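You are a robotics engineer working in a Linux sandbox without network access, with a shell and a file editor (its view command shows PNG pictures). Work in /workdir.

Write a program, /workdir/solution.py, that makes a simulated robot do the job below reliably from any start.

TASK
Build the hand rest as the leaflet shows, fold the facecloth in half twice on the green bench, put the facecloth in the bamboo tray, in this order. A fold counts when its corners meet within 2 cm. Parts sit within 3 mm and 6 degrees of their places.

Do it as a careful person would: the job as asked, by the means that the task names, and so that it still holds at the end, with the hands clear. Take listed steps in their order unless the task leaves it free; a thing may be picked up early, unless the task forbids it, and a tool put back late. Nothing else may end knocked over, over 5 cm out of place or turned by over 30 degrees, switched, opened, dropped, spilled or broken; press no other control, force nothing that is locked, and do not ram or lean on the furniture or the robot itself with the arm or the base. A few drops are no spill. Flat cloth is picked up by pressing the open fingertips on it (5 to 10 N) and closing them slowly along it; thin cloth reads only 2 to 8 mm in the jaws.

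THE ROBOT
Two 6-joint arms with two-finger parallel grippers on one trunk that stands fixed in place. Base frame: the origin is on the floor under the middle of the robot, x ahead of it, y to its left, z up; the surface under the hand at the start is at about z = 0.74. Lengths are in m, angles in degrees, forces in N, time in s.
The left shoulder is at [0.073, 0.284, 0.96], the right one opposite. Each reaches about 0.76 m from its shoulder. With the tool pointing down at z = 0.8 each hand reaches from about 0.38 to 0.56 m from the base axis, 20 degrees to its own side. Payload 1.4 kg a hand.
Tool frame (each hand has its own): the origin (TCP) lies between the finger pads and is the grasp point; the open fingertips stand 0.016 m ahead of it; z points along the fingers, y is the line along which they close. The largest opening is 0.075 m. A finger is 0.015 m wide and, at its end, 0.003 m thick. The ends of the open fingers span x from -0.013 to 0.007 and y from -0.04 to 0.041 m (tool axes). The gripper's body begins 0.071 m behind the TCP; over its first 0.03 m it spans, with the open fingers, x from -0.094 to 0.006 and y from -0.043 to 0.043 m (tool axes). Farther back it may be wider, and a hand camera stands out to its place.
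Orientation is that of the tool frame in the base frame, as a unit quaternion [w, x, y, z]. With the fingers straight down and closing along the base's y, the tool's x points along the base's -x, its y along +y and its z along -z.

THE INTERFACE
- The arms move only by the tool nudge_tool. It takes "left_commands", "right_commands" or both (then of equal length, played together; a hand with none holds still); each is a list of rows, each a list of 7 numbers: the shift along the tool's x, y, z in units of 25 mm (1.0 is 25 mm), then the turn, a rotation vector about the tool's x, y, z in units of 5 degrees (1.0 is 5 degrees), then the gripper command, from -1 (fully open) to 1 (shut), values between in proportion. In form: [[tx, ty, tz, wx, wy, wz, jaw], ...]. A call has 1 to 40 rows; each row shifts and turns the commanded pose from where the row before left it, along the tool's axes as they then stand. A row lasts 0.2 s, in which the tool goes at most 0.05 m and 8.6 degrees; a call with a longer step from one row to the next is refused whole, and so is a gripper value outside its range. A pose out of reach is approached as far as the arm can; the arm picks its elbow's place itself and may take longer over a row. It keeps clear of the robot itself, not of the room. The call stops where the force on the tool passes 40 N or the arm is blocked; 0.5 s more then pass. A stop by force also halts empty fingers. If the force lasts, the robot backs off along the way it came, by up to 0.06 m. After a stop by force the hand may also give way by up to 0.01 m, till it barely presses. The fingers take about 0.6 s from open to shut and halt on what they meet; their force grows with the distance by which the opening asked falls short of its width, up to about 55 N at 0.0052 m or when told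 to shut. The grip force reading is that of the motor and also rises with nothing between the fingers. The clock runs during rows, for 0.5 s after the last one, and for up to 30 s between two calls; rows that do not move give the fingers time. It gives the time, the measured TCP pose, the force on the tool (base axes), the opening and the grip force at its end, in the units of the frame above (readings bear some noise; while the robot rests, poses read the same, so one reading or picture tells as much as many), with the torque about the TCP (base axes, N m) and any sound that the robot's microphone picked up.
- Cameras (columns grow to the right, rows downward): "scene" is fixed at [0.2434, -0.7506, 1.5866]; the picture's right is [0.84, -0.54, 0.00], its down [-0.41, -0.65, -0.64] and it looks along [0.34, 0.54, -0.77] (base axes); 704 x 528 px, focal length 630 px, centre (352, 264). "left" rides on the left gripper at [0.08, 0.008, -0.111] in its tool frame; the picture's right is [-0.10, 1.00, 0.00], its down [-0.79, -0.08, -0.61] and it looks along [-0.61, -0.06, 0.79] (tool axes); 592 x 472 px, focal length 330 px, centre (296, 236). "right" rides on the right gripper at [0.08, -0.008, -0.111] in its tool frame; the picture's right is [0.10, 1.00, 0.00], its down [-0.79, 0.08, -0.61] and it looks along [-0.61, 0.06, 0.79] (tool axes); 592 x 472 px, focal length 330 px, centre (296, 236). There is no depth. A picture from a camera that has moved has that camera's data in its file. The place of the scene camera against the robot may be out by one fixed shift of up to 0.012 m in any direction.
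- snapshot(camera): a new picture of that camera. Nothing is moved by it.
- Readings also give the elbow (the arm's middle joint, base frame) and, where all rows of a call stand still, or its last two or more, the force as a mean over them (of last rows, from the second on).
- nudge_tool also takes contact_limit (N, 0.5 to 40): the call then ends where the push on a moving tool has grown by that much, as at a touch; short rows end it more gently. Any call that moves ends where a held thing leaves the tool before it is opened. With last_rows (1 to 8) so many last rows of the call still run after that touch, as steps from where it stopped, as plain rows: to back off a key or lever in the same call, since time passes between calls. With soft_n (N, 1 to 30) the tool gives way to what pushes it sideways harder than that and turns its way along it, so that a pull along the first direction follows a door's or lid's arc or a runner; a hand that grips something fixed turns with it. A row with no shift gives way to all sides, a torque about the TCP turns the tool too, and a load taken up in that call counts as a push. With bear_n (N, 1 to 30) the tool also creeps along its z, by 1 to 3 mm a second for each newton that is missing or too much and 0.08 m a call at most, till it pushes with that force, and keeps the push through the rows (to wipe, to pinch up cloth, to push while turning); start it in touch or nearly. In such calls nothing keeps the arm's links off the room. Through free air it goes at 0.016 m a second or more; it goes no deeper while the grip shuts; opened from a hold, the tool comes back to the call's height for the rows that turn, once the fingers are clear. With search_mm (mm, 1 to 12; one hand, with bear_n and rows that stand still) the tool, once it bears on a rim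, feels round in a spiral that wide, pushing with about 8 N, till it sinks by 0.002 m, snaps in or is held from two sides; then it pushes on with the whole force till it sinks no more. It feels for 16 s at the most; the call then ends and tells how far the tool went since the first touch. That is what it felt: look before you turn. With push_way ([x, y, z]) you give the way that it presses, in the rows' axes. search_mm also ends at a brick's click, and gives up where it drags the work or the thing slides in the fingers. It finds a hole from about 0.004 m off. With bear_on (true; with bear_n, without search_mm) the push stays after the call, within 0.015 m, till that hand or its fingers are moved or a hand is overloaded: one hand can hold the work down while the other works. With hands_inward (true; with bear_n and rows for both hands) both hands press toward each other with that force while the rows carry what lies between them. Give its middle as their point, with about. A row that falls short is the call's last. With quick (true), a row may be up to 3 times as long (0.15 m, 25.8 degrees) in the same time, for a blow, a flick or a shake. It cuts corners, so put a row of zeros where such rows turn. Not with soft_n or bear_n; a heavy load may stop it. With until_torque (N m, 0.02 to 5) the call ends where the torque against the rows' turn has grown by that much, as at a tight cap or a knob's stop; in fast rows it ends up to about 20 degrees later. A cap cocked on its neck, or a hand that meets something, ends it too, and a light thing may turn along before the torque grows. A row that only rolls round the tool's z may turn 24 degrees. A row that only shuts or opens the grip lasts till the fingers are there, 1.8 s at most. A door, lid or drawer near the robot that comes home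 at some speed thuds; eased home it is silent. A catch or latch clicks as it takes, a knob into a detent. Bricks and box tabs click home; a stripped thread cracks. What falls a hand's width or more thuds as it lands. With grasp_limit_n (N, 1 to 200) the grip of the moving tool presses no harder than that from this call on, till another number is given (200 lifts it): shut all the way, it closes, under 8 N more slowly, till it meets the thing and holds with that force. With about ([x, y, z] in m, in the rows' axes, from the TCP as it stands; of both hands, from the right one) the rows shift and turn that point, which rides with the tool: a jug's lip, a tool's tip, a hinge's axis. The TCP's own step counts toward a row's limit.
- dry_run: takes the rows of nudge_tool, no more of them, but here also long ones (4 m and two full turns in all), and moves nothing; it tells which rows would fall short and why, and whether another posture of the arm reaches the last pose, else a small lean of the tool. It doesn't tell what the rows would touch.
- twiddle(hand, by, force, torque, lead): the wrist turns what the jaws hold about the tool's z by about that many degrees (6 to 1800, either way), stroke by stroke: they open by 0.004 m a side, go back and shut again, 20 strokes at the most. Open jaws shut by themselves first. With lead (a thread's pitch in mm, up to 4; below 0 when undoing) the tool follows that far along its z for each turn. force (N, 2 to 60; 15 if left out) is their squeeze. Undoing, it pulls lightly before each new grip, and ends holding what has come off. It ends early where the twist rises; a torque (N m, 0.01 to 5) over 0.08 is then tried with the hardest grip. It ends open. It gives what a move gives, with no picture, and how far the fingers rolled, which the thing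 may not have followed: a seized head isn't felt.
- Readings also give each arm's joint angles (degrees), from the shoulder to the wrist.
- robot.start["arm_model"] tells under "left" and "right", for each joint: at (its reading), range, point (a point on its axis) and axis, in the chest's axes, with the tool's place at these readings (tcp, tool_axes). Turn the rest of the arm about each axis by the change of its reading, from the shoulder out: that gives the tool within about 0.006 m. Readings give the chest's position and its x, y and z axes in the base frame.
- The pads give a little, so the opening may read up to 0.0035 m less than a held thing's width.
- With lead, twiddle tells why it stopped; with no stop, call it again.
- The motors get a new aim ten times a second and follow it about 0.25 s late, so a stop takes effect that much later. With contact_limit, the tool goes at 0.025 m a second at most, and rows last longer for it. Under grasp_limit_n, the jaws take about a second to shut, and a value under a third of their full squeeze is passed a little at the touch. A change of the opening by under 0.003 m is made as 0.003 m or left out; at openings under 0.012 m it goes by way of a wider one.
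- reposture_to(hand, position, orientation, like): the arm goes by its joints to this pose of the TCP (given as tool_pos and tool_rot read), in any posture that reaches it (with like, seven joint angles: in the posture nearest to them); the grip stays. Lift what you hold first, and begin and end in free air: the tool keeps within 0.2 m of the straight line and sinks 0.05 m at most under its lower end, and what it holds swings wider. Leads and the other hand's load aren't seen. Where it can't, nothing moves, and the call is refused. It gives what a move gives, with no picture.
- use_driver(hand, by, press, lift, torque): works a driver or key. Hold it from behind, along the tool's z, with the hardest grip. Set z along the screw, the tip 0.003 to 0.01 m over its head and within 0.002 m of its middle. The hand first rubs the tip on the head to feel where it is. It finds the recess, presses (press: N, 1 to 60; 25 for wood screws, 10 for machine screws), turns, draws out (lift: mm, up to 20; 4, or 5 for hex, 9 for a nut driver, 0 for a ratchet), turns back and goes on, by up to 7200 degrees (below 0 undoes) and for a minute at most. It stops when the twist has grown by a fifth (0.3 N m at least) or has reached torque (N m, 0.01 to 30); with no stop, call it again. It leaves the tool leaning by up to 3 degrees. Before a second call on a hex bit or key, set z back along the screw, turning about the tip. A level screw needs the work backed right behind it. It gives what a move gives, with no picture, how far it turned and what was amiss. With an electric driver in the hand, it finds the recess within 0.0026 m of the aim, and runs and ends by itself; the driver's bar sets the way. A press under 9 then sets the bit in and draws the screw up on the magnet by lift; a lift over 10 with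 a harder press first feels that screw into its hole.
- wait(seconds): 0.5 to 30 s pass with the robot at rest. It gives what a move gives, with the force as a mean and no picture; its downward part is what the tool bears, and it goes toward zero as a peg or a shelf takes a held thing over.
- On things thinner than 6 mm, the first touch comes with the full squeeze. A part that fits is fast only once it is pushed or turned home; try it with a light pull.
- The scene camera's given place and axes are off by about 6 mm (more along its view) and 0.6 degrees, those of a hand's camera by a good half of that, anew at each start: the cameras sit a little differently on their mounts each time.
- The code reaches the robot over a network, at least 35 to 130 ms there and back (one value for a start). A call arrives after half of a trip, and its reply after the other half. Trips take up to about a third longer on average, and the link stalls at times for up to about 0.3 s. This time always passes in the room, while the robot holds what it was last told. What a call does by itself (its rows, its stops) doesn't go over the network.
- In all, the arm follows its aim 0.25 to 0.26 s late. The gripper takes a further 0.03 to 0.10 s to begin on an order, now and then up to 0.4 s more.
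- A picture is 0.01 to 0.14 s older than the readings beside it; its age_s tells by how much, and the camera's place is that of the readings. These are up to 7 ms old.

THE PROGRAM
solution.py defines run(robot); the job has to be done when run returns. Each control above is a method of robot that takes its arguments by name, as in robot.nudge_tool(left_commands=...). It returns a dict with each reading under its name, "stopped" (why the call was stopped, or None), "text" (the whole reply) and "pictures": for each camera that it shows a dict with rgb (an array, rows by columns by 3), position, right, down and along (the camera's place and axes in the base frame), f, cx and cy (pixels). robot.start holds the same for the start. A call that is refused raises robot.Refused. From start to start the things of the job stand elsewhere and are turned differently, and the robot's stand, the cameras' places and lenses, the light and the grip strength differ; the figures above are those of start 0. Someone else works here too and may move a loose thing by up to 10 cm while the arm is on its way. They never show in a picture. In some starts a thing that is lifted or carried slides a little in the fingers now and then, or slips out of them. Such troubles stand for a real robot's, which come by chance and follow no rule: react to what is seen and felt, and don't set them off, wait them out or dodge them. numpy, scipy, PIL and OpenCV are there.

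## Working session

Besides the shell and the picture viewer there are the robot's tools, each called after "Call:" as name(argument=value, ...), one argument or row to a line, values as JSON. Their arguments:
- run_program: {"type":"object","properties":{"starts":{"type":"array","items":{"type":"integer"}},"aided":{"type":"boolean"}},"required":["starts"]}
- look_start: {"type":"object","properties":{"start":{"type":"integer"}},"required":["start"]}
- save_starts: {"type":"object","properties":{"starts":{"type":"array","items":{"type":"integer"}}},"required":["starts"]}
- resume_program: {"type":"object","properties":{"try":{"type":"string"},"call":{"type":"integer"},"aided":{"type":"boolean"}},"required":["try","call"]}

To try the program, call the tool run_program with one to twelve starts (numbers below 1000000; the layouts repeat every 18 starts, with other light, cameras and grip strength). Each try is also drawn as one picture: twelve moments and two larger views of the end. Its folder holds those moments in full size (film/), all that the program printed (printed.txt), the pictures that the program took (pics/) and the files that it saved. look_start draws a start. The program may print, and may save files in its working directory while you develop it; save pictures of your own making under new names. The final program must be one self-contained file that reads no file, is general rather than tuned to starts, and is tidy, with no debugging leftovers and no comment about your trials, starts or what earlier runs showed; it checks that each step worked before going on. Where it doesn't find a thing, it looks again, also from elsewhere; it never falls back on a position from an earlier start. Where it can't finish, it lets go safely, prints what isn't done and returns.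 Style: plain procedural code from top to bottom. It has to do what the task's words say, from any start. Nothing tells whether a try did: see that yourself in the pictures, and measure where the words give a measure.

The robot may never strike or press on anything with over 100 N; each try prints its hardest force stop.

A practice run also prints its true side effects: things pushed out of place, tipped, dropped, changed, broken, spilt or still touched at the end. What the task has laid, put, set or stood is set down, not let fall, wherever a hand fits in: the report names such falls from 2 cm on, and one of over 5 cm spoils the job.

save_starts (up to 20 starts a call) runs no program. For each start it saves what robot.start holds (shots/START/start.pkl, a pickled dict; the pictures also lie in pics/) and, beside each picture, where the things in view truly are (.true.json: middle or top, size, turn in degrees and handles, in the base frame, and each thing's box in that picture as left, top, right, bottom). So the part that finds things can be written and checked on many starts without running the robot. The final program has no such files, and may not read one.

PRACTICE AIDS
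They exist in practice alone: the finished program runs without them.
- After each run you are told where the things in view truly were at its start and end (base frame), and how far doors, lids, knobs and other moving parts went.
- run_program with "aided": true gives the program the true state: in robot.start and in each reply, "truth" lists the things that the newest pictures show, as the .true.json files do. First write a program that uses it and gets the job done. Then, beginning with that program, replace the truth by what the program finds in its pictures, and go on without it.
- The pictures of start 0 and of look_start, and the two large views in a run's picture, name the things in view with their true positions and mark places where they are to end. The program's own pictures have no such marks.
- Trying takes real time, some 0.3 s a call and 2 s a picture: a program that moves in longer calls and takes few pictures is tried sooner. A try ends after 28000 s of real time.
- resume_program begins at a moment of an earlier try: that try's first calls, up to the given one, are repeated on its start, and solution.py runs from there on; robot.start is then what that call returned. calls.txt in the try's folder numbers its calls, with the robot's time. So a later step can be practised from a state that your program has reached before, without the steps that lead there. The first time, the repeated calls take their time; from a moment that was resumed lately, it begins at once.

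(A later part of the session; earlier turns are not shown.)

```bash
cd /workdir; cat src/h_cloth.py; cat src/z_dev.py; cat exp/e14.py
```

```text
# ---------------------------------------------------------------- seeing the cloth and the free bench

CLOTH_Z = BENCH_Z + 0.004
MAP_LOW, MAP_HIGH, MAP_STEP = np.array([-0.05, -0.55]), np.array([0.95, 0.95]), 0.0025
UNSEEN, OTHER, GREEN, PINK = range(4)


def colours(view):
    """Each pixel's class: the bench's green, the cloth's pink or something else."""
    red, yellow, _ = np.moveaxis(tints(view["smooth"]), -1, 0)
    green = (red < -0.05) & (yellow - red > 0.21)
    pink = (red > 0.14) & (red - 1.6 * yellow > 0.14)
    classes = np.select([pink, green], [PINK, GREEN], OTHER).astype(np.uint8)
    paint_boxes(classes, view, part_boxes(), OTHER)
    return classes * view["free"]


def chart(view, z=CLOTH_Z):
    """The picture's classes laid out on the bench."""
    _, pixels, seen = top_view(view, z, MAP_LOW, MAP_HIGH, MAP_STEP)
    return sample(colours(view), pixels, nearest=True) * seen


def cells(points):
    """The chart's column and row for places on the bench."""
    return ((np.asarray(points)[..., :2] - MAP_LOW) / MAP_STEP)[..., ::-1]


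def places(columns_rows, z=CLOTH_Z):
    xy = MAP_LOW + MAP_STEP * np.asarray(columns_rows, float)[..., ::-1]
    return np.concatenate([xy, np.full_like(xy[..., :1], z)], -1)


def disc(radius):
    return cv2.getStructuringElement(cv2.MORPH_ELLIPSE, (2 * int(round(radius / MAP_STEP)) + 1,) * 2)


def cloth_in(classes):
    """The cloth in a chart: its cells, outline, area and middle, and the places where it runs out of sight."""
    pink = cv2.morphologyEx((classes == PINK).astype(np.uint8), cv2.MORPH_CLOSE, disc(0.0025))
    contours = cv2.findContours(pink, cv2.RETR_EXTERNAL, cv2.CHAIN_APPROX_NONE)[0]
    contour = max(contours, key=cv2.contourArea, default=None)
    if contour is None or cv2.contourArea(contour) * MAP_STEP ** 2 < 0.003:
        return None
    mask = cv2.drawContours(np.zeros_like(pink), [contour], 0, 1, -1)
    outline = places(contour[:, 0])
    hidden = sample(cv2.dilate((classes == UNSEEN).astype(np.uint8), disc(0.005)), contour[:, 0], nearest=True) > 0
    return dict(mask=mask, outline=outline, area=mask.sum() * MAP_STEP ** 2, hidden=outline[hidden],
                middle=places(np.argwhere(mask).mean(0)[::-1]))


def lookout(hand, target, avoid=None):
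    """A high pose from which the camera sees the bench round target as steeply and as freely as may be."""
    base, options = S["arm"][hand]["base"], []
    for swing in range(-90, 91, 30):
        for pitch in range(-30, 31, 10):
            for roll in range(-30, 31, 10):
                R = down_pose([0, 0, 0], heading_of(target - base) + swing, pitch, roll)
                ray = apply(R @ S["mount"][hand], unit([0, -0.27, 1])) - (R @ S["mount"][hand])[:3, 3]
                for distance in (0.55, 0.48):
                    T = shifted(R, target - distance * ray - (R @ S["mount"][hand])[:3, 3])
                    cost = np.degrees(np.arccos(-ray[2])) + 150 * (0.55 - distance) + 0.05 * abs(swing)
                    cost += 20 * max(0, 6 - slack(hand, T)) + 500 * max(0, 0.2 - T[0, 3])
                    if avoid is not None:
                        cost += max(0, 60 - np.degrees(np.linalg.norm(offset(avoid, T)[3:])))
                    options.append((cost, T))
    return min(options, key=lambda option: option[0])[1]


def meet_tray(hand):
    """Calibrate the second hand on the tray, as far as it gets a good view of it."""
    for T in (vantage(hand, tray()[:3, 3], 0.40), lookout(hand, tray()[:3, 3]), vantage(hand, tray()[:3, 3], 0.46, 25)):
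        travel(hand, T, width=MAX_OPENING, speed=0.25)
        view = look(hand)
        fit = see_tray(view, part_boxes(), need=0.8, tries=80)
        log('meet', hand, round(fit['share'], 2), fit['count'])  #dev
        note_bench(chart(view))
        if fit["good"]:
            return note_bamboo(view)


def nearest_hand(p):
    return min(HANDS, key=lambda hand: np.linalg.norm(p - S["arm"][hand]["base"]))


def survey(target=None):
    """Look from above, and elsewhere if need be, till the whole cloth is seen; gives the cloth."""
    spots = [np.array([x, y, CLOTH_Z]) for x, y in ((0.45, 0.2), (0.3, 0.55), (0.45, -0.15), (0.6, 0.45), (0.3, -0.5))]
    classes, T, cloth, hand = None, None, None, None
    for _ in range(7):
        if target is None:
            guess = cloth_in(chart(view_of(S["robot"].snapshot(camera="scene")["pictures"]["scene"]))) if len(spots) == 5 else None
            spots = [guess["middle"]] * bool(guess) + spots if guess else spots
            target, classes = spots.pop(0), None
        if classes is None and (hand is None or hand != nearest_hand(target)):
            hand = nearest_hand(target)
            park(other(hand))
        T = lookout(hand, target, T)
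        travel(hand, T, width=MAX_OPENING, speed=0.25)
        view = look(hand)
        see_tray(view, part_boxes(), need=0.8)
        new = chart(view)
        note_bench(new)
        cloth = cloth_in(new)
        classes = new if classes is None or (cloth and not len(cloth["hidden"])) else np.where(classes == UNSEEN, new, classes)
        cloth = cloth_in(classes)
        log('  survey', hand, cloth and (round(float(cloth['area']), 4), len(cloth['hidden']), cloth['middle'][:2]))  #dev
        if cloth and len(cloth["hidden"]) < 4:
            break
        target = cloth and (cloth["middle"] + cloth["hidden"].mean(0)) / 2
    if not cloth:
        raise Unfinished("the facecloth was not found")
    S["cloth"] = cloth
    return cloth


def note_bench(classes):
    """Add a chart to what is known of the bench, and find what stands on it besides the tray."""
    S["bench"] = np.maximum(S["bench"], np.minimum(classes, GREEN))
    free = cv2.morphologyEx((S["bench"] == GREEN).astype(np.uint8), cv2.MORPH_CLOSE, disc(0.008))
    S["free"] = cv2.morphologyEx(free, cv2.MORPH_OPEN, disc(0.012))
    rest = np.zeros_like(free)
    if S["free"].any():
        cv2.fillConvexPoly(rest, cv2.convexHull(cv2.findNonZero(S["free"])), 1)
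    corners = apply(tray(), ring(np.add(TRAY_SIZE[:2], 0.09), 0.02, 0)[0])
    cv2.fillConvexPoly(rest, np.round(cells(corners)).astype(np.int32), 0)
    rest[:int(cells([0.3, 0])[1])] = 0
    rest = cv2.morphologyEx(rest * (S["bench"] == OTHER) * (1 - free), cv2.MORPH_OPEN, disc(0.015))
    S["distance"] = cv2.distanceTransform(1 - rest, cv2.DIST_L2, 3) * MAP_STEP


def corners_of(cloth, arm=0.03):
    """The outline's corners in turn: place, inward direction, angle and index on the outline."""
    outline = walk(np.vstack([cloth["outline"], cloth["outline"][:1]]), 0.002)[0]
    outline = ndimage.gaussian_filter1d(outline, 1.0, axis=0, mode="wrap")
    if np.cross(outline, np.roll(outline, -1, 0))[:, 2].sum() < 0:
        outline = outline[::-1]
    n = int(arm / 0.002)
    ahead, back = np.roll(outline, -n, 0) - outline, np.roll(outline, n, 0) - outline
    angles = np.degrees(np.arctan2(np.cross(ahead, back)[:, 2], (ahead * back).sum(1))) % 360
    peaks = np.flatnonzero((angles == ndimage.minimum_filter1d(angles, 2 * n, mode="wrap")) & (angles < 150))
    return outline, [dict(p=outline[k], inward=unit(unit(ahead[k]) + unit(back[k])), angle=angles[k], index=k) for k in peaks]


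def sharp_corner(view, p):
    """The square corner of the cloth near p in this picture, where its two straight edges meet; None if there is none."""
    cloth = cloth_in(chart(view))
    if not cloth:
        return None
    outline, corners = corners_of(cloth)
    seen = np.linalg.norm(outline[:, None] - np.vstack([cloth["hidden"], [9, 9, 9]]), axis=2).min(1) > 0.004
    for corner in sorted(corners, key=lambda c: np.linalg.norm(c["p"] - p)):
        lines = []
        for sign in (1, -1):
            k = (corner["index"] + sign * np.arange(5, 35)) % len(outline)
            arc = outline[k[np.cumprod(seen[k]) > 0]]
            if len(arc) >= 8:
                along = np.linalg.svd(arc - arc.mean(0))[2][0]
                lines.append((arc.mean(0), along * np.sign(along @ (arc[-1] - arc[0]))))
        if len(lines) == 2 and abs(lines[0][1] @ lines[1][1]) < 0.6 and np.linalg.norm(corner["p"] - p) < 0.05:
            (a, u), (b, v) = lines
            s = np.linalg.solve(np.column_stack([u, -v])[:2], (b - a)[:2])[0]
            return dict(corner, p=a + s * u, inward=unit(u + v))
    return None


# ---------------------------------------------------------------- dev only
import pickle, time, os
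np.set_printoptions(precision=4, suppress=True, linewidth=200)
NAME = {'leg': 'brass leg', 'bridge': 'walnut bridge', 'cushion': 'wrist cushion'}

def truth(name, key='centre'):
    return [t for t in S.get('truth') or [] if t['name'] == NAME.get(name, name) and key in t]

def tframe(t): return frame(turn(UP, t['yaw']), t['centre'])

def log(*a):
    with open('log.txt', 'a') as f: print(f"[{S['now']['t']:6.1f}]", *a, file=f)

def slim(r): return {k: v for k, v in r.items() if k not in ('pictures', 'truth', 'arm_model')}

class Spy:
    def __init__(self, robot):
        self.r = robot; self.Refused = robot.Refused; self.start = robot.start; self.n = 0
        if 'arm_model' not in self.start:
            self.start = dict(self.start, arm_model=pickle.load(open('/workdir/shots/0/start.pkl', 'rb'))['arm_model'])
    def snapshot(self, camera):
        r = self.r.snapshot(camera=camera); self.n += 1
        if 'truth' in r: S['truth'] = r['truth']
        import inspect as _inspect
        tag = S.pop('tag', None) or [f.function for f in _inspect.stack(0)[1:] if f.function not in ('look', 'snap', '<listcomp>', '<dictcomp>')][0]
        keep = {k: S[k] for k in S if k not in ('robot', 'now', 'truth', 'arm', 'views')}
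        p = dict(r['pictures'][camera]); p['rgb'] = np.asarray(p['rgb'], np.uint8)
        pickle.dump(dict(pic=p, cam=camera, tag=tag, truth=r.get('truth'), now=slim(S['now']), S=keep), open(f'snap_{self.n:03d}_{camera}_{tag}.pkl', 'wb'))
        return r
    def __getattr__(self, name):
        def call(**kw):
            r = getattr(self.r, name)(**kw)
            with open('calls.pkl', 'ab') as f: pickle.dump(dict(name=name, kw=kw, reply=slim(r), aim=dict(S['aim'])), f)
            return r
        return call

def snap(cam, tag=''):
    S['tag'] = tag
    return S['robot'].snapshot(camera=cam)['pictures'][cam]

def dev_begin(robot):
    spy = Spy(robot); begin(spy); S['truth'] = robot.start.get('truth')

def show(tag, hand):
    r = S['now']
    D = inverse(S['aim'][hand]) @ pose(hand)
    log(f"{tag:10s} {hand[0]} p={here(hand)[:3,3] if 'x' in S else pose(hand)[:3,3]} err={((pose(hand)[:3,3]-S['aim'][hand][:3,3])*1000).round(1)} rot={np.degrees(rotvec(D[:3,:3])).round(1)} F={r[hand+'_contact_force']} open={r[hand+'_opening']} ff={r[hand+'_finger_force']} stop={r['stopped']}")

def mm(x): return (np.array(x) * [1000, 1000, 1000, 57.3, 57.3, 57.3][:len(x)]).round(1)

def in_tray(kind):
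    t = truth('bamboo tray')
    if not t: return []
    T = tframe(t[0])
    return [(mm(apply(inverse(T), p['centre'])).tolist(), round(wrap(p['yaw'] - t[0]['yaw'], 180)), p.get('tilt')) for p in truth(kind)]

def off_truth(kind, T):
    t = truth('bamboo tray')
    if not t or not truth(kind): return ''
    mine = apply(inverse(tray()), T[:3, 3])
    return 'err ' + str(mm(min((mine - apply(inverse(tframe(t[0])), p['centre']) for p in truth(kind)), key=np.linalg.norm)))

def cloth():
    t = truth('facecloth')
    return t[0] if t else None

def cshow(tag, cam='scene'):
    if not S.get('truth'): return
    snap(cam, tag); c = cloth()
    if c:
        C = np.array(c['own_corners'])
        log('TRUTH', tag, 'open', c.get('lies_open'), 'top', c.get('top_z'), (C * 1000).round().astype(int).tolist(), 'sides', (np.linalg.norm(C - np.roll(C, -1, 0), axis=1) * 1000).round().astype(int).tolist(), {k: v for k, v in c.items() if k not in ('name', 'box', 'corners', 'centre', 'top_z', 'own_corners', 'lies_open')} or '')
    return c

def prepare(robot):
    dev_begin(robot); start_filter(S['robot'].start)
    S.update(loose=[], built={}, bamboo={}, bench=0, cloth=None)
    view = find_tray(S['robot'].start); note_parts(view); first = view['hand']
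    note_bench(chart(view))
    park(first)
    meet_tray(other(first))
    return first

def log_cut(reply):
    import re
    why = re.findall(r'\(row \d+: ([^)]*)\)', reply['text'])[:1] or str(reply['stopped'])[:90]
    if 'force on the tool changed' not in str(why) and S.get('cut') != str(why)[:25] + str(int(reply['t'] / 8)):
        S['cut'] = str(why)[:25] + str(int(reply['t'] / 8)); log('  cut short:', why)

def revive(robot, folder, t=None):
    import glob
    dev_begin(robot)
    rs = [pickle.load(open(f, 'rb')) for f in sorted(glob.glob('/workdir/runs/' + folder + '/snap_*'))]
    r = [r for r in rs if r['now']['t'] <= S['now']['t'] + 0.3][-1]
    S.update(r['S']); S['truth'] = r['truth']

def vlog(*a):
    if S.get('verbose'): log(*a)

def run(robot):
    prepare(robot)
    c = survey()
    for k in range(9):
        S['squares'] = squares()
        cshow('state')
        where = spread_out(c)
        if where is None: break
        c = survey(where)
    else:
        return
    first_fold(c)
    cshow('folded')
    c = survey(c['middle'] + 0.07 * way(-20))
    log('BOX', mm(np.linalg.norm(box_of(c) - np.roll(box_of(c), 1, 0), axis=1)[:2]), round(c['area'], 4))
    second_fold(c)
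    cshow('folded')
    n = int(os.getcwd().split('start')[1])
    for k in range(3):
        c = survey(c['middle'] + 0.07 * way(-110) * (k == 0))
        log('BOX', mm(np.linalg.norm(box_of(c) - np.roll(box_of(c), 1, 0), axis=1)[:2]), round(c['area'], 4))
        if k == 2 or c['area'] > 0.028: break
        park('left')
        inward = seize_packet('right', c, [(n + k) % 2])
        if inward is None: continue
        cshow('pinched')
        lay_packet('right', inward, c['middle'] * [1, 1, 0] + BENCH_Z * UP, -inward, facing('right'))
        cshow('side%d' % ((n + k) % 2))
```

```bash
cd /workdir; cat src/a_base.py src/f_reach.py
```

```text
import cv2
import numpy as np
from scipy import ndimage
from scipy.optimize import least_squares
from scipy.spatial.transform import Rotation

UP = np.array([0.0, 0.0, 1.0])
HANDS = ("left", "right")
MAX_OPENING = 0.075
TIP = 0.016
S = {}


class Unfinished(Exception):
    """A step that could not be brought about."""


# ---------------------------------------------------------------- geometry

def unit(v):
    v = np.asarray(v, float)
    return v / max(np.linalg.norm(v), 1e-12)


def wrap(angle, period=360.0):
    return (angle + period / 2) % period - period / 2


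def way(heading):
    return np.array([np.cos(np.radians(heading)), np.sin(np.radians(heading)), 0.0])


def heading_of(v):
    return float(np.degrees(np.arctan2(v[1], v[0])))


def turn(axis, degrees):
    return Rotation.from_rotvec(unit(axis) * np.radians(degrees)).as_matrix()


def ramp(value, zero, one):
    return np.clip((value - zero) / (one - zero), 0, 1)


def rotvec(R):
    return Rotation.from_matrix(R).as_rotvec()


def frame(R, p):
    T = np.eye(4)
    T[:3, :3] = R
    T[:3, 3] = p
    return T


def inverse(T):
    return frame(T[:3, :3].T, -T[:3, :3].T @ T[:3, 3])


def apply(T, points):
    return np.asarray(points, float) @ T[:3, :3].T + T[:3, 3]


def shifted(T, v):
    return frame(T[:3, :3], T[:3, 3] + v)


def nudge(x):
    """The pose for a shift and a rotation vector."""
    return frame(Rotation.from_rotvec(x[3:]).as_matrix(), x[:3])


def offset(A, B):
    """The shift and rotation vector, in A's axes, that lead to B."""
    D = inverse(A) @ B
    return np.concatenate([D[:3, 3], rotvec(D[:3, :3])])


def spread(*sizes):
    """Covariance of a pose from its three shifts (m) and three turns (degrees)."""
    return np.diag((np.concatenate([sizes[:3], np.radians(sizes[3:])]) + 1e-7) ** 2)


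def blend(A, B, s):
    R = A[:3, :3] @ Rotation.from_rotvec(s * rotvec(A[:3, :3].T @ B[:3, :3])).as_matrix()
    return frame(R, (1 - s) * A[:3, 3] + s * B[:3, 3])


def down_pose(p, heading, pitch=0.0, roll=0.0):
    """Fingers down, camera looking along heading; pitch swings the tips that way, roll to its left."""
    ahead, left = way(heading), way(heading + 90)
    R = np.column_stack([-ahead, left, -UP])
    return frame(turn(ahead, roll) @ turn(left, -pitch) @ R, p)


# ---------------------------------------------------------------- arm model

def read_arm_model(start):
    chest = frame(np.array(start["chest axes"]).T, start["chest position"])
    S["arm"] = {}
    for hand in HANDS:
        model = start["arm_model"][hand]
        P, A, at = apply(chest, model["point"]), np.array(model["axis"]), model["at"]
        wrist = P[5] + A[5] * np.dot(P[6] - P[5], A[5])
        upper, fore = P[3] - P[1], P[4] - P[3]
        bend = np.degrees(np.arccos(np.dot(unit(upper), unit(fore))))
        S["arm"][hand] = dict(
            base=np.array([P[0][0], P[0][1], P[1][2]]), offset=np.linalg.norm((P[1] - P[0])[:2]),
            links=[np.linalg.norm(v) for v in (upper, fore, wrist - P[4])],
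            wrist=np.array(model["tool_axes"]) @ (wrist - apply(chest, model["tcp"])),
            kink=at[3] - bend, range=np.array(model["range"])[[0, 1, 3, 4, 5, 6]], sign=A[0][2])


def joints(hand, T):
    """Joint angles for a tool pose and the length by which the arm could still stretch."""
    arm = S["arm"][hand]
    l1, l2, l3 = arm["links"]
    z = T[:3, 2]
    w = apply(T, arm["wrist"]) - arm["base"]
    azimuth = heading_of(w)
    out, side = way(azimuth), way(azimuth + 90)
    slope = np.arctan2(z @ out, z[2]) % (2 * np.pi)
    r = w @ out - arm["offset"] - l3 * np.sin(slope)
    h = w[2] - l3 * np.cos(slope)
    d = np.hypot(r, h)
    bend = np.arccos(np.clip((d * d - l1 * l1 - l2 * l2) / (2 * l1 * l2), -1, 1))
    q2 = np.degrees(np.arctan2(r, h) - np.arctan2(l2 * np.sin(bend), l1 + l2 * np.cos(bend)))
    q3 = np.degrees(bend) + arm["kink"]
    q5 = 90 - np.degrees(np.arcsin(np.clip(z @ side, -1, 1))) * arm["sign"]
    y0 = unit(side - z * (z @ side))
    q6 = np.degrees(np.arctan2(np.cross(y0, T[:3, 1]) @ z, y0 @ T[:3, 1])) * arm["sign"]
    return np.array([azimuth * arm["sign"], q2, q3, np.degrees(slope) - q2 - q3, q5, q6]), l1 + l2 - d


def tool_at(hand, q):
    """The tool pose for these joint angles."""
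    arm = S["arm"][hand]
    out, side = way(q[0] * arm["sign"]), way(q[0] * arm["sign"] + 90)
    slopes = np.radians([q[1], q[1] + q[2] - arm["kink"], q[1] + q[2] + q[3]])
    links = np.outer(np.sin(slopes), out) + np.outer(np.cos(slopes), UP)
    swing = np.radians(90 - q[4]) * arm["sign"]
    z = np.cos(swing) * links[2] + np.sin(swing) * side
    y = turn(z, q[5] * arm["sign"]) @ unit(side - z * (z @ side))
    R = np.column_stack([np.cross(y, z), y, z])
    return frame(R, arm["base"] + arm["offset"] * out + arm["links"] @ links - R @ arm["wrist"])


def joint_axes(hand, T):
    """A point on each joint's axis and its direction, with the tool at T."""
    arm = S["arm"][hand]
    l1, l2, l3 = arm["links"]
    q = joints(hand, T)[0]
    out, side = way(q[0] * arm["sign"]), way(q[0] * arm["sign"] + 90)
    link = lambda angle: np.sin(np.radians(angle)) * out + np.cos(np.radians(angle)) * UP
    shoulder, wrist = arm["base"] + arm["offset"] * out, apply(T, arm["wrist"])
    last = link(q[1] + q[2] + q[3])
    points = [arm["base"], shoulder, shoulder + l1 * link(q[1]), wrist - l3 * last, wrist, wrist]
    return np.array(points), np.array([UP, side, side, side, np.cross(side, last), T[:3, 2]])


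def bent(hand, T, angles):
    """The tool's pose once the joints have turned on by these angles (radians)."""
    points, axes = joint_axes(hand, T)
    for point, R in zip(points[::-1], Rotation.from_rotvec(axes * angles[:, None]).as_matrix()[::-1]):
        T = frame(R, point - R @ point) @ T
    return T


# ---------------------------------------------------------------- moving

def take(reply):
    S["now"] = reply
    return reply


def pose(hand):
    w, x, y, z = S["now"][hand + "_tool_rot"]
    return frame(Rotation.from_quat([x, y, z, w]).as_matrix(), S["now"][hand + "_tool_pos"])


def opening(hand):
    return S["now"][hand + "_opening"]


def jaw_value(width):
    return float(np.clip(1 - 2 * width / MAX_OPENING, -1, 1))


def row(A, B, width):
    D = inverse(A) @ B
    return [*map(float, D[:3, 3] / 0.025), *map(float, np.degrees(rotvec(D[:3, :3])) / 5), jaw_value(width)]


def play(paths, widths=None, **options):
    """Run each hand through its list of commanded poses, one a row."""
    rows = {}
    for hand, path in paths.items():
        asked = np.broadcast_to((widths or {}).get(hand, S["jaw"][hand]), len(path))
        rows[hand] = [row(A, B, w) for A, B, w in zip([S["aim"][hand]] + list(path), path, asked)]
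        S["jaw"][hand] = float(asked[-1])
    count = len(next(iter(rows.values())))
    for i in range(0, count, 40):
        reply = take(S["robot"].nudge_tool(**{h + "_commands": r[i:i + 40] for h, r in rows.items()}, **options))
        reply["short"] = "out of reach" in reply["text"]
        if reply["stopped"] or reply["short"]:
            log_cut(reply)  #dev
            break
    for hand, path in paths.items():
        S["aim"][hand] = pose(hand) if reply["stopped"] or reply["short"] or options.get("bear_n") else path[-1]
    return reply


def route(legs, speed, spin=30.0):
    """For each hand, poses along straight legs through its goals, in step with each other and eased at both ends."""
    knots = {hand: [S["aim"][hand]] + list(goals) for hand, goals in legs.items()}
    times = np.max([[max(np.linalg.norm(B[:3, 3] - A[:3, 3]) / speed, np.degrees(np.linalg.norm(offset(A, B)[3:])) / spin, 1e-6)
                     for A, B in zip(poses, poses[1:])] for poses in knots.values()], axis=0)
    ends = np.concatenate([[0], np.cumsum(times)])
    n = int(np.ceil(ends[-1] / 0.2)) + 2
    steps = np.minimum(np.minimum(np.arange(n) + 1, n - np.arange(n)), 2.0) ** 1.3
    stages = np.interp(np.cumsum(steps) / steps.sum() * ends[-1], ends, np.arange(len(ends)) - 1e-9)
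    return {hand: [blend(poses[int(s)], poses[int(s) + 1], s % 1) for s in stages] for hand, poses in knots.items()}


def sweep(hand, A, B):
    """Poses from A to B with the joints turning evenly."""
    a, b = joints(hand, A)[0], joints(hand, B)[0]
    return [tool_at(hand, a + s * (b - a)) for s in np.linspace(0, 1, int(np.abs(b - a).max() / 8) + 3)[1:-1]] + [B]


def move(hand, *goals, speed=0.18, width=None, **options):
    return play(route({hand: goals}, speed), None if width is None else {hand: width}, **options)


def set_jaws(hand, width, rows=1, **options):
    widths = np.linspace(S["jaw"][hand], width, rows + 1)[1:]
    return play({hand: [S["aim"][hand]] * rows}, {hand: widths}, **options)


def begin(robot):
    S.clear()
    S["robot"] = robot
    take(robot.start)
    read_arm_model(robot.start)
    S["aim"] = {hand: pose(hand) for hand in HANDS}
    S["jaw"] = {hand: MAX_OPENING for hand in HANDS}


# ---------------------------------------------------------------- moving among things

def box_points(low, high, step):
    grid = np.stack(np.meshgrid(*[np.linspace(a, b, int((b - a) / step) + 2) for a, b in zip(low, high)]), -1).reshape(-1, 3)
    return grid[(np.isclose(grid, low) | np.isclose(grid, high)).any(1)]


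FINGER_POINTS = np.vstack([FINGER_OUT[:1], FINGER_IN[:2], walk(FINGER_OUT, 0.008)[0], walk(FINGER_IN, 0.008)[0]])
BODY_POINTS = np.vstack([box_points((-0.094, -0.055, -0.10), (0.008, 0.055, -0.071), 0.022),
                         box_points((-0.08, -0.036, -0.21), (-0.008, 0.036, -0.13), 0.04),
                         box_points((0.03, -0.025, -0.135), (0.10, 0.025, -0.095), 0.03)])


def gripper_points(width):
    finger = FINGER_POINTS + [0, width / 2, 0]
    return np.vstack([finger, finger * [1, -1, 1], BODY_POINTS])


OPEN_GRIPPER = gripper_points(MAX_OPENING)


def slack(hand, T):
    """Degrees left to the nearest joint stop; a nearly straight arm and the robot's own stand count as stops."""
    arm, (q, stretch), points = S["arm"][hand], joints(hand, T), apply(T, OPEN_GRIPPER)
    q = q - np.degrees(S["x"][ARM[hand]][JOINTS]) * [arm["sign"], 1, 1, 1, arm["sign"], arm["sign"]]
    stand = np.maximum(np.maximum(points[:, 0] - 0.167, points[:, 2] - 0.877), np.abs(points[:, 1]) - 0.425).min()
    column = np.linalg.norm(points[:, :2] - arm["base"][:2], axis=1).min() - 0.078
    return min((q - arm["range"][:, 0]).min(), (arm["range"][:, 1] - q).min(), 150 - q[2], 1000 * min(stretch - 0.008, stand, column))


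def within_reach(hand, T):
    """T, with the tool leaning outward as little as the arm needs to get there."""
    axis = way(heading_of(T[:3, 3] - S["arm"][hand]["base"]) - 90)
    options = [frame(turn(axis, lean) @ T[:3, :3], T[:3, 3]) for lean in range(0, 43, 3)]
    return max(options, key=lambda P: min(slack(hand, P), 3.0))


def obstacles(but=None):
    if not S["bamboo"]:
        return []
    return part_boxes(but) + [(tray() @ frame(np.eye(3), middle), size) for middle, size in TRAY_BOXES]


def clearance(points, boxes):
    """The least distance from these points to the boxes and the bench."""
    least = points[:, 2].min() - BENCH_Z
    for B, size in boxes:
        gap = np.abs((points - B[:3, 3]) @ B[:3, :3]) - np.array(size) / 2
        least = min(least, (np.linalg.norm(np.maximum(gap, 0), axis=1) + np.minimum(gap.max(1), 0)).min())
    return least


def go(hand, *goals, **options):
    """Straight legs to true poses."""
    return move(hand, *[reading_for(hand, goal) for goal in goals], **options)


def travel(hand, goal, load=None, width=None, speed=0.2, but=None):
    """Rise as little as is needed to clear everything, swing over, and come down to goal."""
    boxes, points = obstacles(but), gripper_points(max(S["jaw"][hand], opening(hand), width or 0))
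    if S["cloth"]:
        boxes.append((frame(np.eye(3), S["cloth"]["middle"]), (0.36, 0.36, 0.07)))
    points = points if load is None else np.vstack([points, load])
    for _ in range(3):
        start = here(hand)
        for height in np.arange(min(start[2, 3], goal[2, 3]), 1.2, 0.01):
            A, B = (within_reach(hand, shifted(T, UP * (height - T[2, 3]))) if height > T[2, 3] else T for T in (start, goal))
            path = sweep(hand, A, B)
            checks = [blend(P, Q, s) for P, Q in zip([A] + path, path) for s in (0, 0.5, 1)]
            if all(clearance(apply(T, points), boxes) > 0.014 for T in checks):
                break
        A, B = reading_for(hand, A), reading_for(hand, B)
        if height > start[2, 3] and width and start[2, 3] < BENCH_Z + 0.06:
            move(hand, A, speed=speed)
        reply = move(hand, *[A][:int(height > start[2, 3])], *sweep(hand, A, B), speed=speed, width=width)
        if not (reply["short"] or reply["stopped"]) or np.linalg.norm(pose(hand)[:3, 3] - B[:3, 3]) < 0.02:
            return go(hand, goal, speed=speed) if height > goal[2, 3] else reply
    return reply


def correct(hand, goal):
    """Add what the soft arm still lacks of goal to its command."""
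    miss = offset(pose(hand), reading_for(hand, goal))
    return move(hand, S["aim"][hand] @ nudge(miss), speed=0.06)


def settle(hand, goal, within=0.0012, tries=3):
    for _ in range(tries):
        miss = offset(here(hand), goal)
        if np.linalg.norm(miss[:3]) + 0.04 * np.linalg.norm(miss[3:]) < within or correct(hand, goal)["stopped"]:
            break


def ease_off(hand):
    """Take the push off what the hand bears on: a stop on touch sets its command to where it is."""
    for _ in range(3):
        if move(hand, shifted(S["aim"][hand], -0.008 * UP), speed=0.02, contact_limit=0.5)["stopped"]:
            break


def rise(hand, height, speed=0.08):
    """Lift straight up by at least about this much."""
    top = pose(hand)[2, 3] + height
    for _ in range(4):
        if pose(hand)[2, 3] < top - 0.006:
            reply = move(hand, shifted(S["aim"][hand], (top - pose(hand)[2, 3]) * UP), speed=speed)
            if reply["stopped"] or reply["short"]:
                break


def vantage(hand, target, distance, swing=0.0):
    """A pose from which the hand's camera sees target above the fingers, or as near to one as the arm gets."""
    base, options = S["arm"][hand]["base"], []
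    for more in np.arange(0, 0.3, 0.03):
        for pitch in range(-20, 45, 5):
            T = down_pose([0, 0, 0], heading_of(target - base) + swing, pitch)
            T = shifted(T, target - apply(T @ S["mount"][hand], (distance + more) * unit([0, -0.27, 1])))
            room = min(slack(hand, T) - 8, 500 * (np.linalg.norm((T[:3, 3] - base)[:2]) - 0.16), 500 * (T[0, 3] - 0.16))
            options.append((abs(pitch) + 300 * more - 20 * min(room, 0), T))
    return min(options, key=lambda option: option[0])[1]


def parking(hand):
    base = S["arm"][hand]["base"]
    heading = 45 * np.sign(base[1])
    return down_pose(base * [1, 1, 0] + 0.24 * way(heading) + 0.97 * UP, heading)


def park(hand):
    if np.linalg.norm(here(hand)[:3, 3] - parking(hand)[:3, 3]) > 0.04:
        travel(hand, parking(hand), width=MAX_OPENING, speed=0.25)


def other(hand):
    return HANDS[1 - HANDS.index(hand)]
```

```bash
cd /workdir; cat src/c_things.py src/e_find.py; cat exp/f1.py exp/l1.sh exp/v9.py exp/v5.py
```

```text
# ---------------------------------------------------------------- the kit (each frame in the middle of its part)

BENCH_Z = 0.74
TRAY_SIZE = (0.235, 0.286, 0.022)
WELL_SIZE, WELL_MIDDLE, WELL_FLOOR = (0.219, 0.209), (0.0, -0.031), -0.004
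HOLES, HOLE_WIDTH = ((-0.0697, 0.1105), (0.0697, 0.1105)), 0.0243
POCKETS, POCKET_SIZE = ((-0.0507, 0.0), (0.0507, 0.0)), (0.0813, 0.0396)
SIZE = dict(leg=(0.0228, 0.0228, 0.070), bridge=(0.198, 0.0495, 0.019), cushion=(0.080, 0.038, 0.024))

TRAY_EDGES = join(
    edge(ring(TRAY_SIZE[:2], 0.0115, 0.0099)), edge(ring((0.234, 0.2855), 0.0115, -0.011), facing=1),
    edge(ring(WELL_SIZE, 0.006, 0.0098, WELL_MIDDLE), bright=1),
    *[edge(ring((HOLE_WIDTH, HOLE_WIDTH), HOLE_WIDTH / 2, 0.0095, hole), bright=1) for hole in HOLES])
TOP_EDGES = dict(bridge=join(*[edge(ring(POCKET_SIZE, 0.0, 0.008, pocket, 0.003), bright=1) for pocket in POCKETS]),
                 cushion=edge(ring(SIZE["cushion"][:2], 0.003, -0.007, step=0.003), facing=1, bright=-1))


def body(size, layers):
    """Points on a convex part, from its layers: height, inset and corner radius."""
    angles = [way(a) for a in np.arange(0, 360, 10) + 5]
    return np.array([np.sign(d) * [size[0] / 2 - inset - r, size[1] / 2 - inset - r, 0] + r * d + z * UP
                     for z, inset, r in layers for d in angles])


SURFACE = dict(
    leg=body(SIZE["leg"], [(s * z, inset, 0.0114 - inset) for s in (-1, 1) for z, inset in ((0.035, 0.0015), (0.0335, 0))]),
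    bridge=body(SIZE["bridge"], [(-0.0095, 0, 0.005), (0.0088, 0, 0.005), (0.0095, 0.0007, 0.0043)]),
    cushion=body(SIZE["cushion"], [(-0.0115, 0.0002, 0.003), (-0.007, 0, 0.003), (0.006, 0.0006, 0.006),
                                   (0.009, 0.0015, 0.005), (0.011, 0.004, 0.003), (0.0117, 0.007, 0.0)]))


def edges_of(kind, squeeze=1.0):
    """The edges of a part as a function of the eye's place; squeeze: the share of its width left in a grip."""
    scale = np.array([1.0, squeeze, 1.0])

    def edges(eye):
        outline = silhouette(SURFACE[kind] * scale, eye, 0.002 if kind == "leg" else 0.003)
        if kind in TOP_EDGES and eye[2] > 0.02:
            return join(outline, dict(TOP_EDGES[kind], p=TOP_EDGES[kind]["p"] * scale))
        return outline
    return edges


# The places in the order of the leaflet: the part, its middle in the tray's frame and how deep it sinks in.
SEATS = [("leg", (*HOLES[0], 0.031), 0.015), ("leg", (*HOLES[1], 0.031), 0.015), ("bridge", (0.0, HOLES[0][1], 0.065), 0.0105),
         ("cushion", (POCKETS[0][0], HOLES[0][1], 0.081), 0.0055), ("cushion", (POCKETS[1][0], HOLES[0][1], 0.081), 0.0055)]
TRAY_BOXES = [((0, 0.108, 0), (0.235, 0.070, 0.022)), ((0, -0.139, 0), (0.235, 0.008, 0.022)), ((0, 0, -0.0075), (0.235, 0.286, 0.007)),
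              ((-0.1135, 0, 0), (0.008, 0.286, 0.022)), ((0.1135, 0, 0), (0.008, 0.286, 0.022))]


# ---------------------------------------------------------------- finding the tray and the parts

def tray_guesses(view, count=8, step=0.004):
    """Likely poses of the tray, by sliding its outline over the picture as seen from above."""
    grid, pixels, seen = top_view(view, BENCH_Z + TRAY_SIZE[2], (0.0, -0.85), (0.9, 0.85), step)
    flat = cv2.GaussianBlur(np.log(sample(view["smooth"], pixels)), (0, 0), 0.6)
    gx, gy = np.gradient(flat, axis=(0, 1))
    lines = ((gx + 1j * gy) ** 2).sum(2)
    lines *= ndimage.binary_erosion(seen, iterations=2) / (np.abs(lines) + 0.01)
    green = ramp(flat[..., 1] - flat[..., 0], 0, 0.08) * seen
    layers = [cv2.GaussianBlur(a.astype(np.float32), (0, 0), 1.2) for a in (lines.real, lines.imag, seen, green)]
    upper = TRAY_EDGES["facing"] == 0
    inside = np.array([[x, y, 0] for x in np.linspace(-0.1, 0.1, 7) for y in np.linspace(-0.125, 0.125, 7)])
    found = []
    for yaw in range(0, 360, 4):
        R = turn(UP, yaw)
        normals = (TRAY_EDGES["n"][upper] @ R.T @ [1, 1j, 0]) ** 2
        sums = []
        for layer, points, weights in zip(layers, [TRAY_EDGES["p"][upper]] * 3 + [inside], (normals.real, normals.imag, 1, 1)):
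            kernel = np.zeros((95, 95), np.float32)
            np.add.at(kernel, tuple(np.round((points @ R.T)[:, :2] / step + 47).astype(int).T), weights)
            sums.append(cv2.filter2D(layer, -1, kernel, borderType=cv2.BORDER_CONSTANT))
        score = (sums[0] + sums[1] - 3 * sums[3]) / (sums[2] + 120)
        at = np.unravel_index(score.argmax(), score.shape)
        found.append((score[at], yaw, grid[at] - UP * TRAY_SIZE[2] / 2))
    guesses = []
    for _, yaw, p in sorted(found, key=lambda f: -f[0]):
        if all(abs(wrap(yaw - a)) > 6 or np.linalg.norm(p - b) > 0.015 for a, b in guesses):
            guesses.append((yaw, p))
    return [frame(turn(UP, yaw), p) for yaw, p in guesses[:count]]


def search_tray(view):
    """The best fit of the tray anywhere in a picture whose camera's place is only roughly known."""
    doubt = spread(0.01, 0.01, 0.012, 3.5, 3.5, 3.0)
    fits = [best_fit(view, TRAY_EDGES, guess, doubt, [(guess @ part["T"], np.add(SIZE[part["kind"]], 0.01)) for part in S["built"].values()], 3)
            for guess in tray_guesses(view)]
    return max(fits, key=lambda fit: fit["merit"])


def tints(pixels):
    """Redness, yellowness and brightness, as logarithms."""
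    r, g, b = np.moveaxis(np.log(pixels), -1, 0)
    return np.stack([r - g, g - b, g], -1)


def note_bamboo(view):
    """Keep the colour of the tray's deck, against which the parts' colours are judged."""
    spots = apply(tray(), [[x, y, 0.011] for x in np.linspace(-0.1, 0.1, 21) for y in (0.082, 0.09, 0.13, 0.137)])
    pixels = project(view, spots)
    seen = sample(view["free"], pixels, nearest=True) > 0
    for B, size in part_boxes():
        seen &= ~behind(view, spots, B, size)
    if seen.sum() > 20:
        S["bamboo"][view["hand"]] = np.median(tints(sample(view["smooth"], pixels[seen])), axis=0)


def likeness(view, kind):
    """How much each pixel has the colour of this kind of part, from 0 to 1."""
    if kind not in view:
        red, yellow, light = np.moveaxis(tints(view["smooth"]) - S["bamboo"][view["hand"]], -1, 0)
        brown = red - 0.65 * yellow
        view[kind] = dict(
            leg=ramp(yellow, 0.10, 0.25),
            bridge=ramp(brown, 0.07, 0.14) * ramp(brown, 0.5, 0.4) * ramp(light, 0.2, -0.1),
            cushion=ramp(yellow, -0.10, -0.20) * ramp(red, -0.34, -0.28) * ramp(brown, 0.22, 0.14) * ramp(light, -1.0, -0.6),
        )[kind].astype(np.float32)
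    return view[kind]


def colour_match(view, kind, T, blockers):
    """By how much the part's colour is stronger within its outline than round it; 0 if little of it is in view."""
    points = silhouette(SURFACE[kind], apply(inverse(T), view["T"][:3, 3]))
    means = []
    for spots in (np.vstack([points["p"] * 0.4, points["p"] * 0.75]), points["p"] + 0.005 * points["n"]):
        spots = apply(T, spots)
        pixels = project(view, spots)
        seen = sample(view["free"], pixels, nearest=True) > 0
        for B, size in blockers:
            seen &= ~behind(view, spots, B, size)
        if seen.mean() < 0.25:
            return 0.0
        means.append(sample(likeness(view, kind), pixels[seen]).mean())
    return float(means[0] - means[1])


def floor_under(p):
    """Height of what a part rests on here: the tray's well, its rim and deck, or the bench."""
    local = apply(inverse(tray()), p)[:2]
    if (np.abs(local - WELL_MIDDLE) < np.array(WELL_SIZE) / 2).all():
        return tray()[2, 3] + WELL_FLOOR
    return BENCH_Z + TRAY_SIZE[2] * (np.abs(local) < np.array(TRAY_SIZE[:2]) / 2).all()


def in_axes(R, doubt):
    """A covariance given in outer axes, in the axes of a part that is turned by R."""
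    M = np.kron(np.eye(2), R.T)
    return M @ doubt @ M.T


def fit_part(view, kind, T, doubt, blockers):
    """Fit a part near T (doubt in the base's axes); its merit counts both outline and colour."""
    fit = best_fit(view, edges_of(kind), T, in_axes(T[:3, :3], doubt), blockers, 3, 0.92, (0, -0.8, 0.8, -1.6, 1.6))
    fit["colour"] = colour_match(view, kind, fit["T"], blockers)
    fit["good"] = fit["count"] >= 25 and fit["share"] > 0.45 and fit["colour"] > 0.35 and fit["share"] + fit["colour"] > 1.1
    fit["merit"] += fit["colour"]
    return fit


def paint_boxes(image, view, boxes, value):
    for B, size in boxes:
        corners = apply(B, np.array(np.meshgrid(*[(-s / 2, s / 2) for s in size])).reshape(3, -1).T)
        if apply(inverse(view["T"]), corners)[:, 2].min() > 0.02:
            cv2.fillConvexPoly(image, cv2.convexHull(np.clip(project(view, corners), -3000, 3000).astype(np.int32)), value)


def find_parts(view, kind, blockers):
    """All loose parts of this kind in the picture, standing or lying."""
    like = likeness(view, kind) * view["free"]
    paint_boxes(like, view, blockers, 0)
    votes = (2 * like - 1) * view["free"]
    count, _, stats, middles = cv2.connectedComponentsWithStats(
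        cv2.morphologyEx((like > 0.5).astype(np.uint8), cv2.MORPH_OPEN, np.ones((7, 7), np.uint8)))
    found = []
    for k in np.argsort(-stats[1:, 4])[:8] + 1:
        spot = on_plane(view, middles[k], BENCH_Z + 0.02)
        area = stats[k, 4] * (np.linalg.norm(spot - view["T"][:3, 3]) / view["f"]) ** 2
        if np.linalg.norm(spot - tray()[:3, 3]) > 0.33 or spot[0] < 0.17 or not 0.1 < area / (max(SIZE[kind]) * SIZE[kind][1]) < 5:
            continue
        fits = []
        for R0 in (np.eye(3), turn([0, 1, 0] if kind == "leg" else [1, 0, 0], 90)):
            height = np.abs(R0[2]) @ SIZE[kind] / 2
            options = [best_cover(view, votes, kind, turn(UP, yaw) @ R0, height, middles[k])
                       for yaw in (range(0, 180, 10) if kind != "leg" or R0[2, 2] < 0.5 else [0])]
            T = max(options, key=lambda option: option[0])[1]
            fits.append(fit_part(view, kind, T, spread(0.005, 0.005, 0.001, 0.5, 0.5, 6), blockers))
            fits[-1]["merit"] += 0.25 * R0[2, 2]
        found.append(max(fits, key=lambda fit: fit["merit"]))
        found[-1]["merit"] += 0.4 * (floor_under(found[-1]["T"][:3, 3]) > BENCH_Z)
        log('   cand', kind, [(round(f['share'], 2), round(f['colour'], 2), f['count'], mm(apply(inverse(tray()), f['T'][:3, 3])).tolist()) for f in fits]) if S.get('verbose') else 0  #dev
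    kept = []
    for fit in sorted(found, key=lambda fit: -fit["merit"]):
        if fit["good"] and fit["share"] + fit["colour"] > 1.25 and all(np.linalg.norm(fit["T"][:3, 3] - T[:3, 3]) > max(SIZE[kind]) * 0.4 for T in kept):
            kept.append(fit["T"])
    return kept


def best_cover(view, votes, kind, R, height, pixel):
    """Slide a part's outline over the votes near a pixel; gives the votes that it gathers at best, and its pose."""
    def resting(at):
        return frame(R, on_plane(view, at, floor_under(on_plane(view, at, BENCH_Z + 0.015 + height)) + height))
    coloured = SURFACE[kind][(SURFACE[kind] @ R[2] > 0) | (kind != "cushion")]
    hull = cv2.convexHull((project(view, apply(resting(pixel), coloured)) - pixel).astype(np.float32) / 2)
    reach = int(min(np.abs(hull).max(), 150)) + 2
    shape = np.zeros((2 * reach + 1, 2 * reach + 1), np.float32)
    cv2.fillConvexPoly(shape, np.round(hull + reach).astype(np.int32), 1)
    near = np.arange(-int(1.6 * reach), int(1.6 * reach) + 1) * 2.0
    sums = cv2.matchTemplate(sample(votes, np.stack(np.meshgrid(near, near), -1) + pixel, nearest=True), shape, cv2.TM_CCORR)
    _, most, _, at = cv2.minMaxLoc(sums)
    return most, resting(pixel + near[np.array(at) + reach])


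def part_boxes(but=None):
    """Pose and size of each known part that is not in a hand."""
    return [(tray() @ part["T"], SIZE[part["kind"]]) for part in S["loose"] + list(S["built"].values()) if part is not but]
# corner offsets in the cloth's own axes at each TRUTH line from the first 'pinched' on: f1.py run starts
import re,sys,ast,numpy as np
for s in sys.argv[2].split(','):
    L=[(m.group(1),np.array(ast.literal_eval(m.group(2)),float)) for m in re.finditer(r'TRUTH (\w+) open \S+ top \S+ (\[\[.*?\]\])',open(f'/workdir/runs/{sys.argv[1]}_start{s}/log.txt').read())]
    k=[i for i,l in enumerate(L) if l[0]=='pinched']
    if not k: print(s,'no fold'); continue
    C=L[k[0]-1][1]; a=np.array([np.cos(-0.3),np.sin(-0.3),0]); l=np.cross([0,0,1],a)
    o=[int(np.argmax(C@(u*a+v*l))) for u,v in ((-1,-1),(1,-1),(1,1),(-1,1))]
    a=C[o[1]]+C[o[2]]-C[o[0]]-C[o[3]]; a[2]=0; a/=np.linalg.norm(a); R=np.array([a,np.cross([0,0,1],a),[0,0,1]])
    out=[]
    for tag,C in L[k[0]:]:
        C=C[o]@R.T; f=lambda v:'(%d,%d,%d)'%tuple(v)
        if tag=='pinched' and np.linalg.norm(C[0]-C[1])>200: continue
        out.append(tag+(' R'+f(C[0]-C[1])+' L'+f(C[3]-C[2]) if np.linalg.norm(C[2]-C[1])>230 else ' '+f(C[0]-C[1])+f(C[3]-C[1])+f(C[2]-C[1])))
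    print(s,'|'.join(out))
#!/bin/bash
# l1.sh run starts : compact cloth log
for s in ${2//,/ }; do echo "== $s"; grep -v -E 'survey|meet |target|locate|loose|TRUTH hang' /workdir/runs/$1_start$s/log.txt | sed -E 's/TRUTH state //; s/top [0-9.]* \[\[.*\]\] sides/sides/; s/ +/ /g; s/shut (left|right) \[[^]]*\] \[[^]]*\]/shut/; s/^\[ ?[0-9.]*\]//; s/seize (l|r)[a-z]* \[[^]]*\]/\1/; s/need \[[^]]*\]//; s/(\[[ -]*0\.[0-9]{2})[0-9]* +(-?0\.[0-9]{2})[0-9]* *\]/\1 \2]/g; s/([0-9])\. /\1 /g; s/([0-9])\.\]/\1]/g; s/laid .*/laid/' | tr '\n' ' ' | sed -E 's/ +/ /g; s/ (open [0-9.]* sides)/\n\1/g; s/TRUTH//g' | cut -c1-${W:-330}; echo; done
# top views of the cloth at the last survey before each state: v9.py run starts [pattern] [cols]
exec(open('/workdir/dev.py').read())
import re
ims=[];labels=[]
pat=sys.argv[3] if len(sys.argv)>3 else 'survey'
for s in sys.argv[2].split(','):
    fs=sorted(glob.glob(f'/workdir/runs/{sys.argv[1]}_start{s}/snap_*'))
    row=[]
    for i,f in enumerate(fs):
        if re.search(pat,f) and 'scene' not in f and not (i+1<len(fs) and re.search(pat,fs[i+1]) and 'scene' not in fs[i+1]):
            r,v=recall(f); t=things(r,'facecloth') if r['truth'] else []
            c=cloth_in(chart(v))
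            m=np.array(t[0]['centre']) if t else (c['middle'] if c else np.array([0.45,0.2,0]))
            n=int(os.environ.get('N',200)); half=float(os.environ.get('HALF',0.22))
            g=np.stack(np.meshgrid(np.linspace(half,-half,n),np.linspace(half,-half,n),indexing='ij'),-1)+m[:2]
            P=np.concatenate([g,np.full((n,n,1),CLOTH_Z)],-1)
            u=project(v,P.reshape(-1,3)); u=(u[0] if isinstance(u,tuple) else u).reshape(n,n,-1)[...,:2].astype(np.float32)
            im=cv2.remap(v['rgb'],u[...,0],u[...,1],cv2.INTER_LINEAR)
            if t:
                for k,p in enumerate(t[0]['own_corners']):
                    q=((m[:2]+half-np.array(p[:2]))/(2*half)*(n-1))[::-1]; cv2.putText(im,str(k),(int(q[0])-3,int(q[1])+4),0,0.35,(0,0,255),1)
            row.append(im); labels.append(f"{s} {r['now']['t']:.0f} {t[0].get('lies_open') if t else ''}")
    cols=int(sys.argv[4]) if len(sys.argv)>4 else 9
    while len(row)%cols and not os.environ.get('FLOW'): row.append(np.zeros_like(row[0])); labels.append('')
    ims+=row
sheet(ims,'/workdir/pics/a.png',cols,1.0,labels)
# sheet of chosen snapshots: v5.py run starts pattern cols scale
exec(open('/workdir/dev.py').read())
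import re
ims=[];labels=[]
for s in sys.argv[2].split(','):
    for f in sorted(glob.glob(f'/workdir/runs/{sys.argv[1]}_start{s}/snap_*')):
        if re.search(sys.argv[3],f):
            r=load(f); im=r['pic']['rgb']
            ims.append(cv2.resize(im,(592,444))[20:420] if r['cam']=='scene' else im[:int(os.environ.get("ROWS",400))]); labels.append(f"{s} {os.path.basename(f)[5:-4]} {r['now']['t']:.0f}")
sheet(ims,'/workdir/pics/a.png',int(sys.argv[4]),float(sys.argv[5]),labels)
print(len(ims))
```

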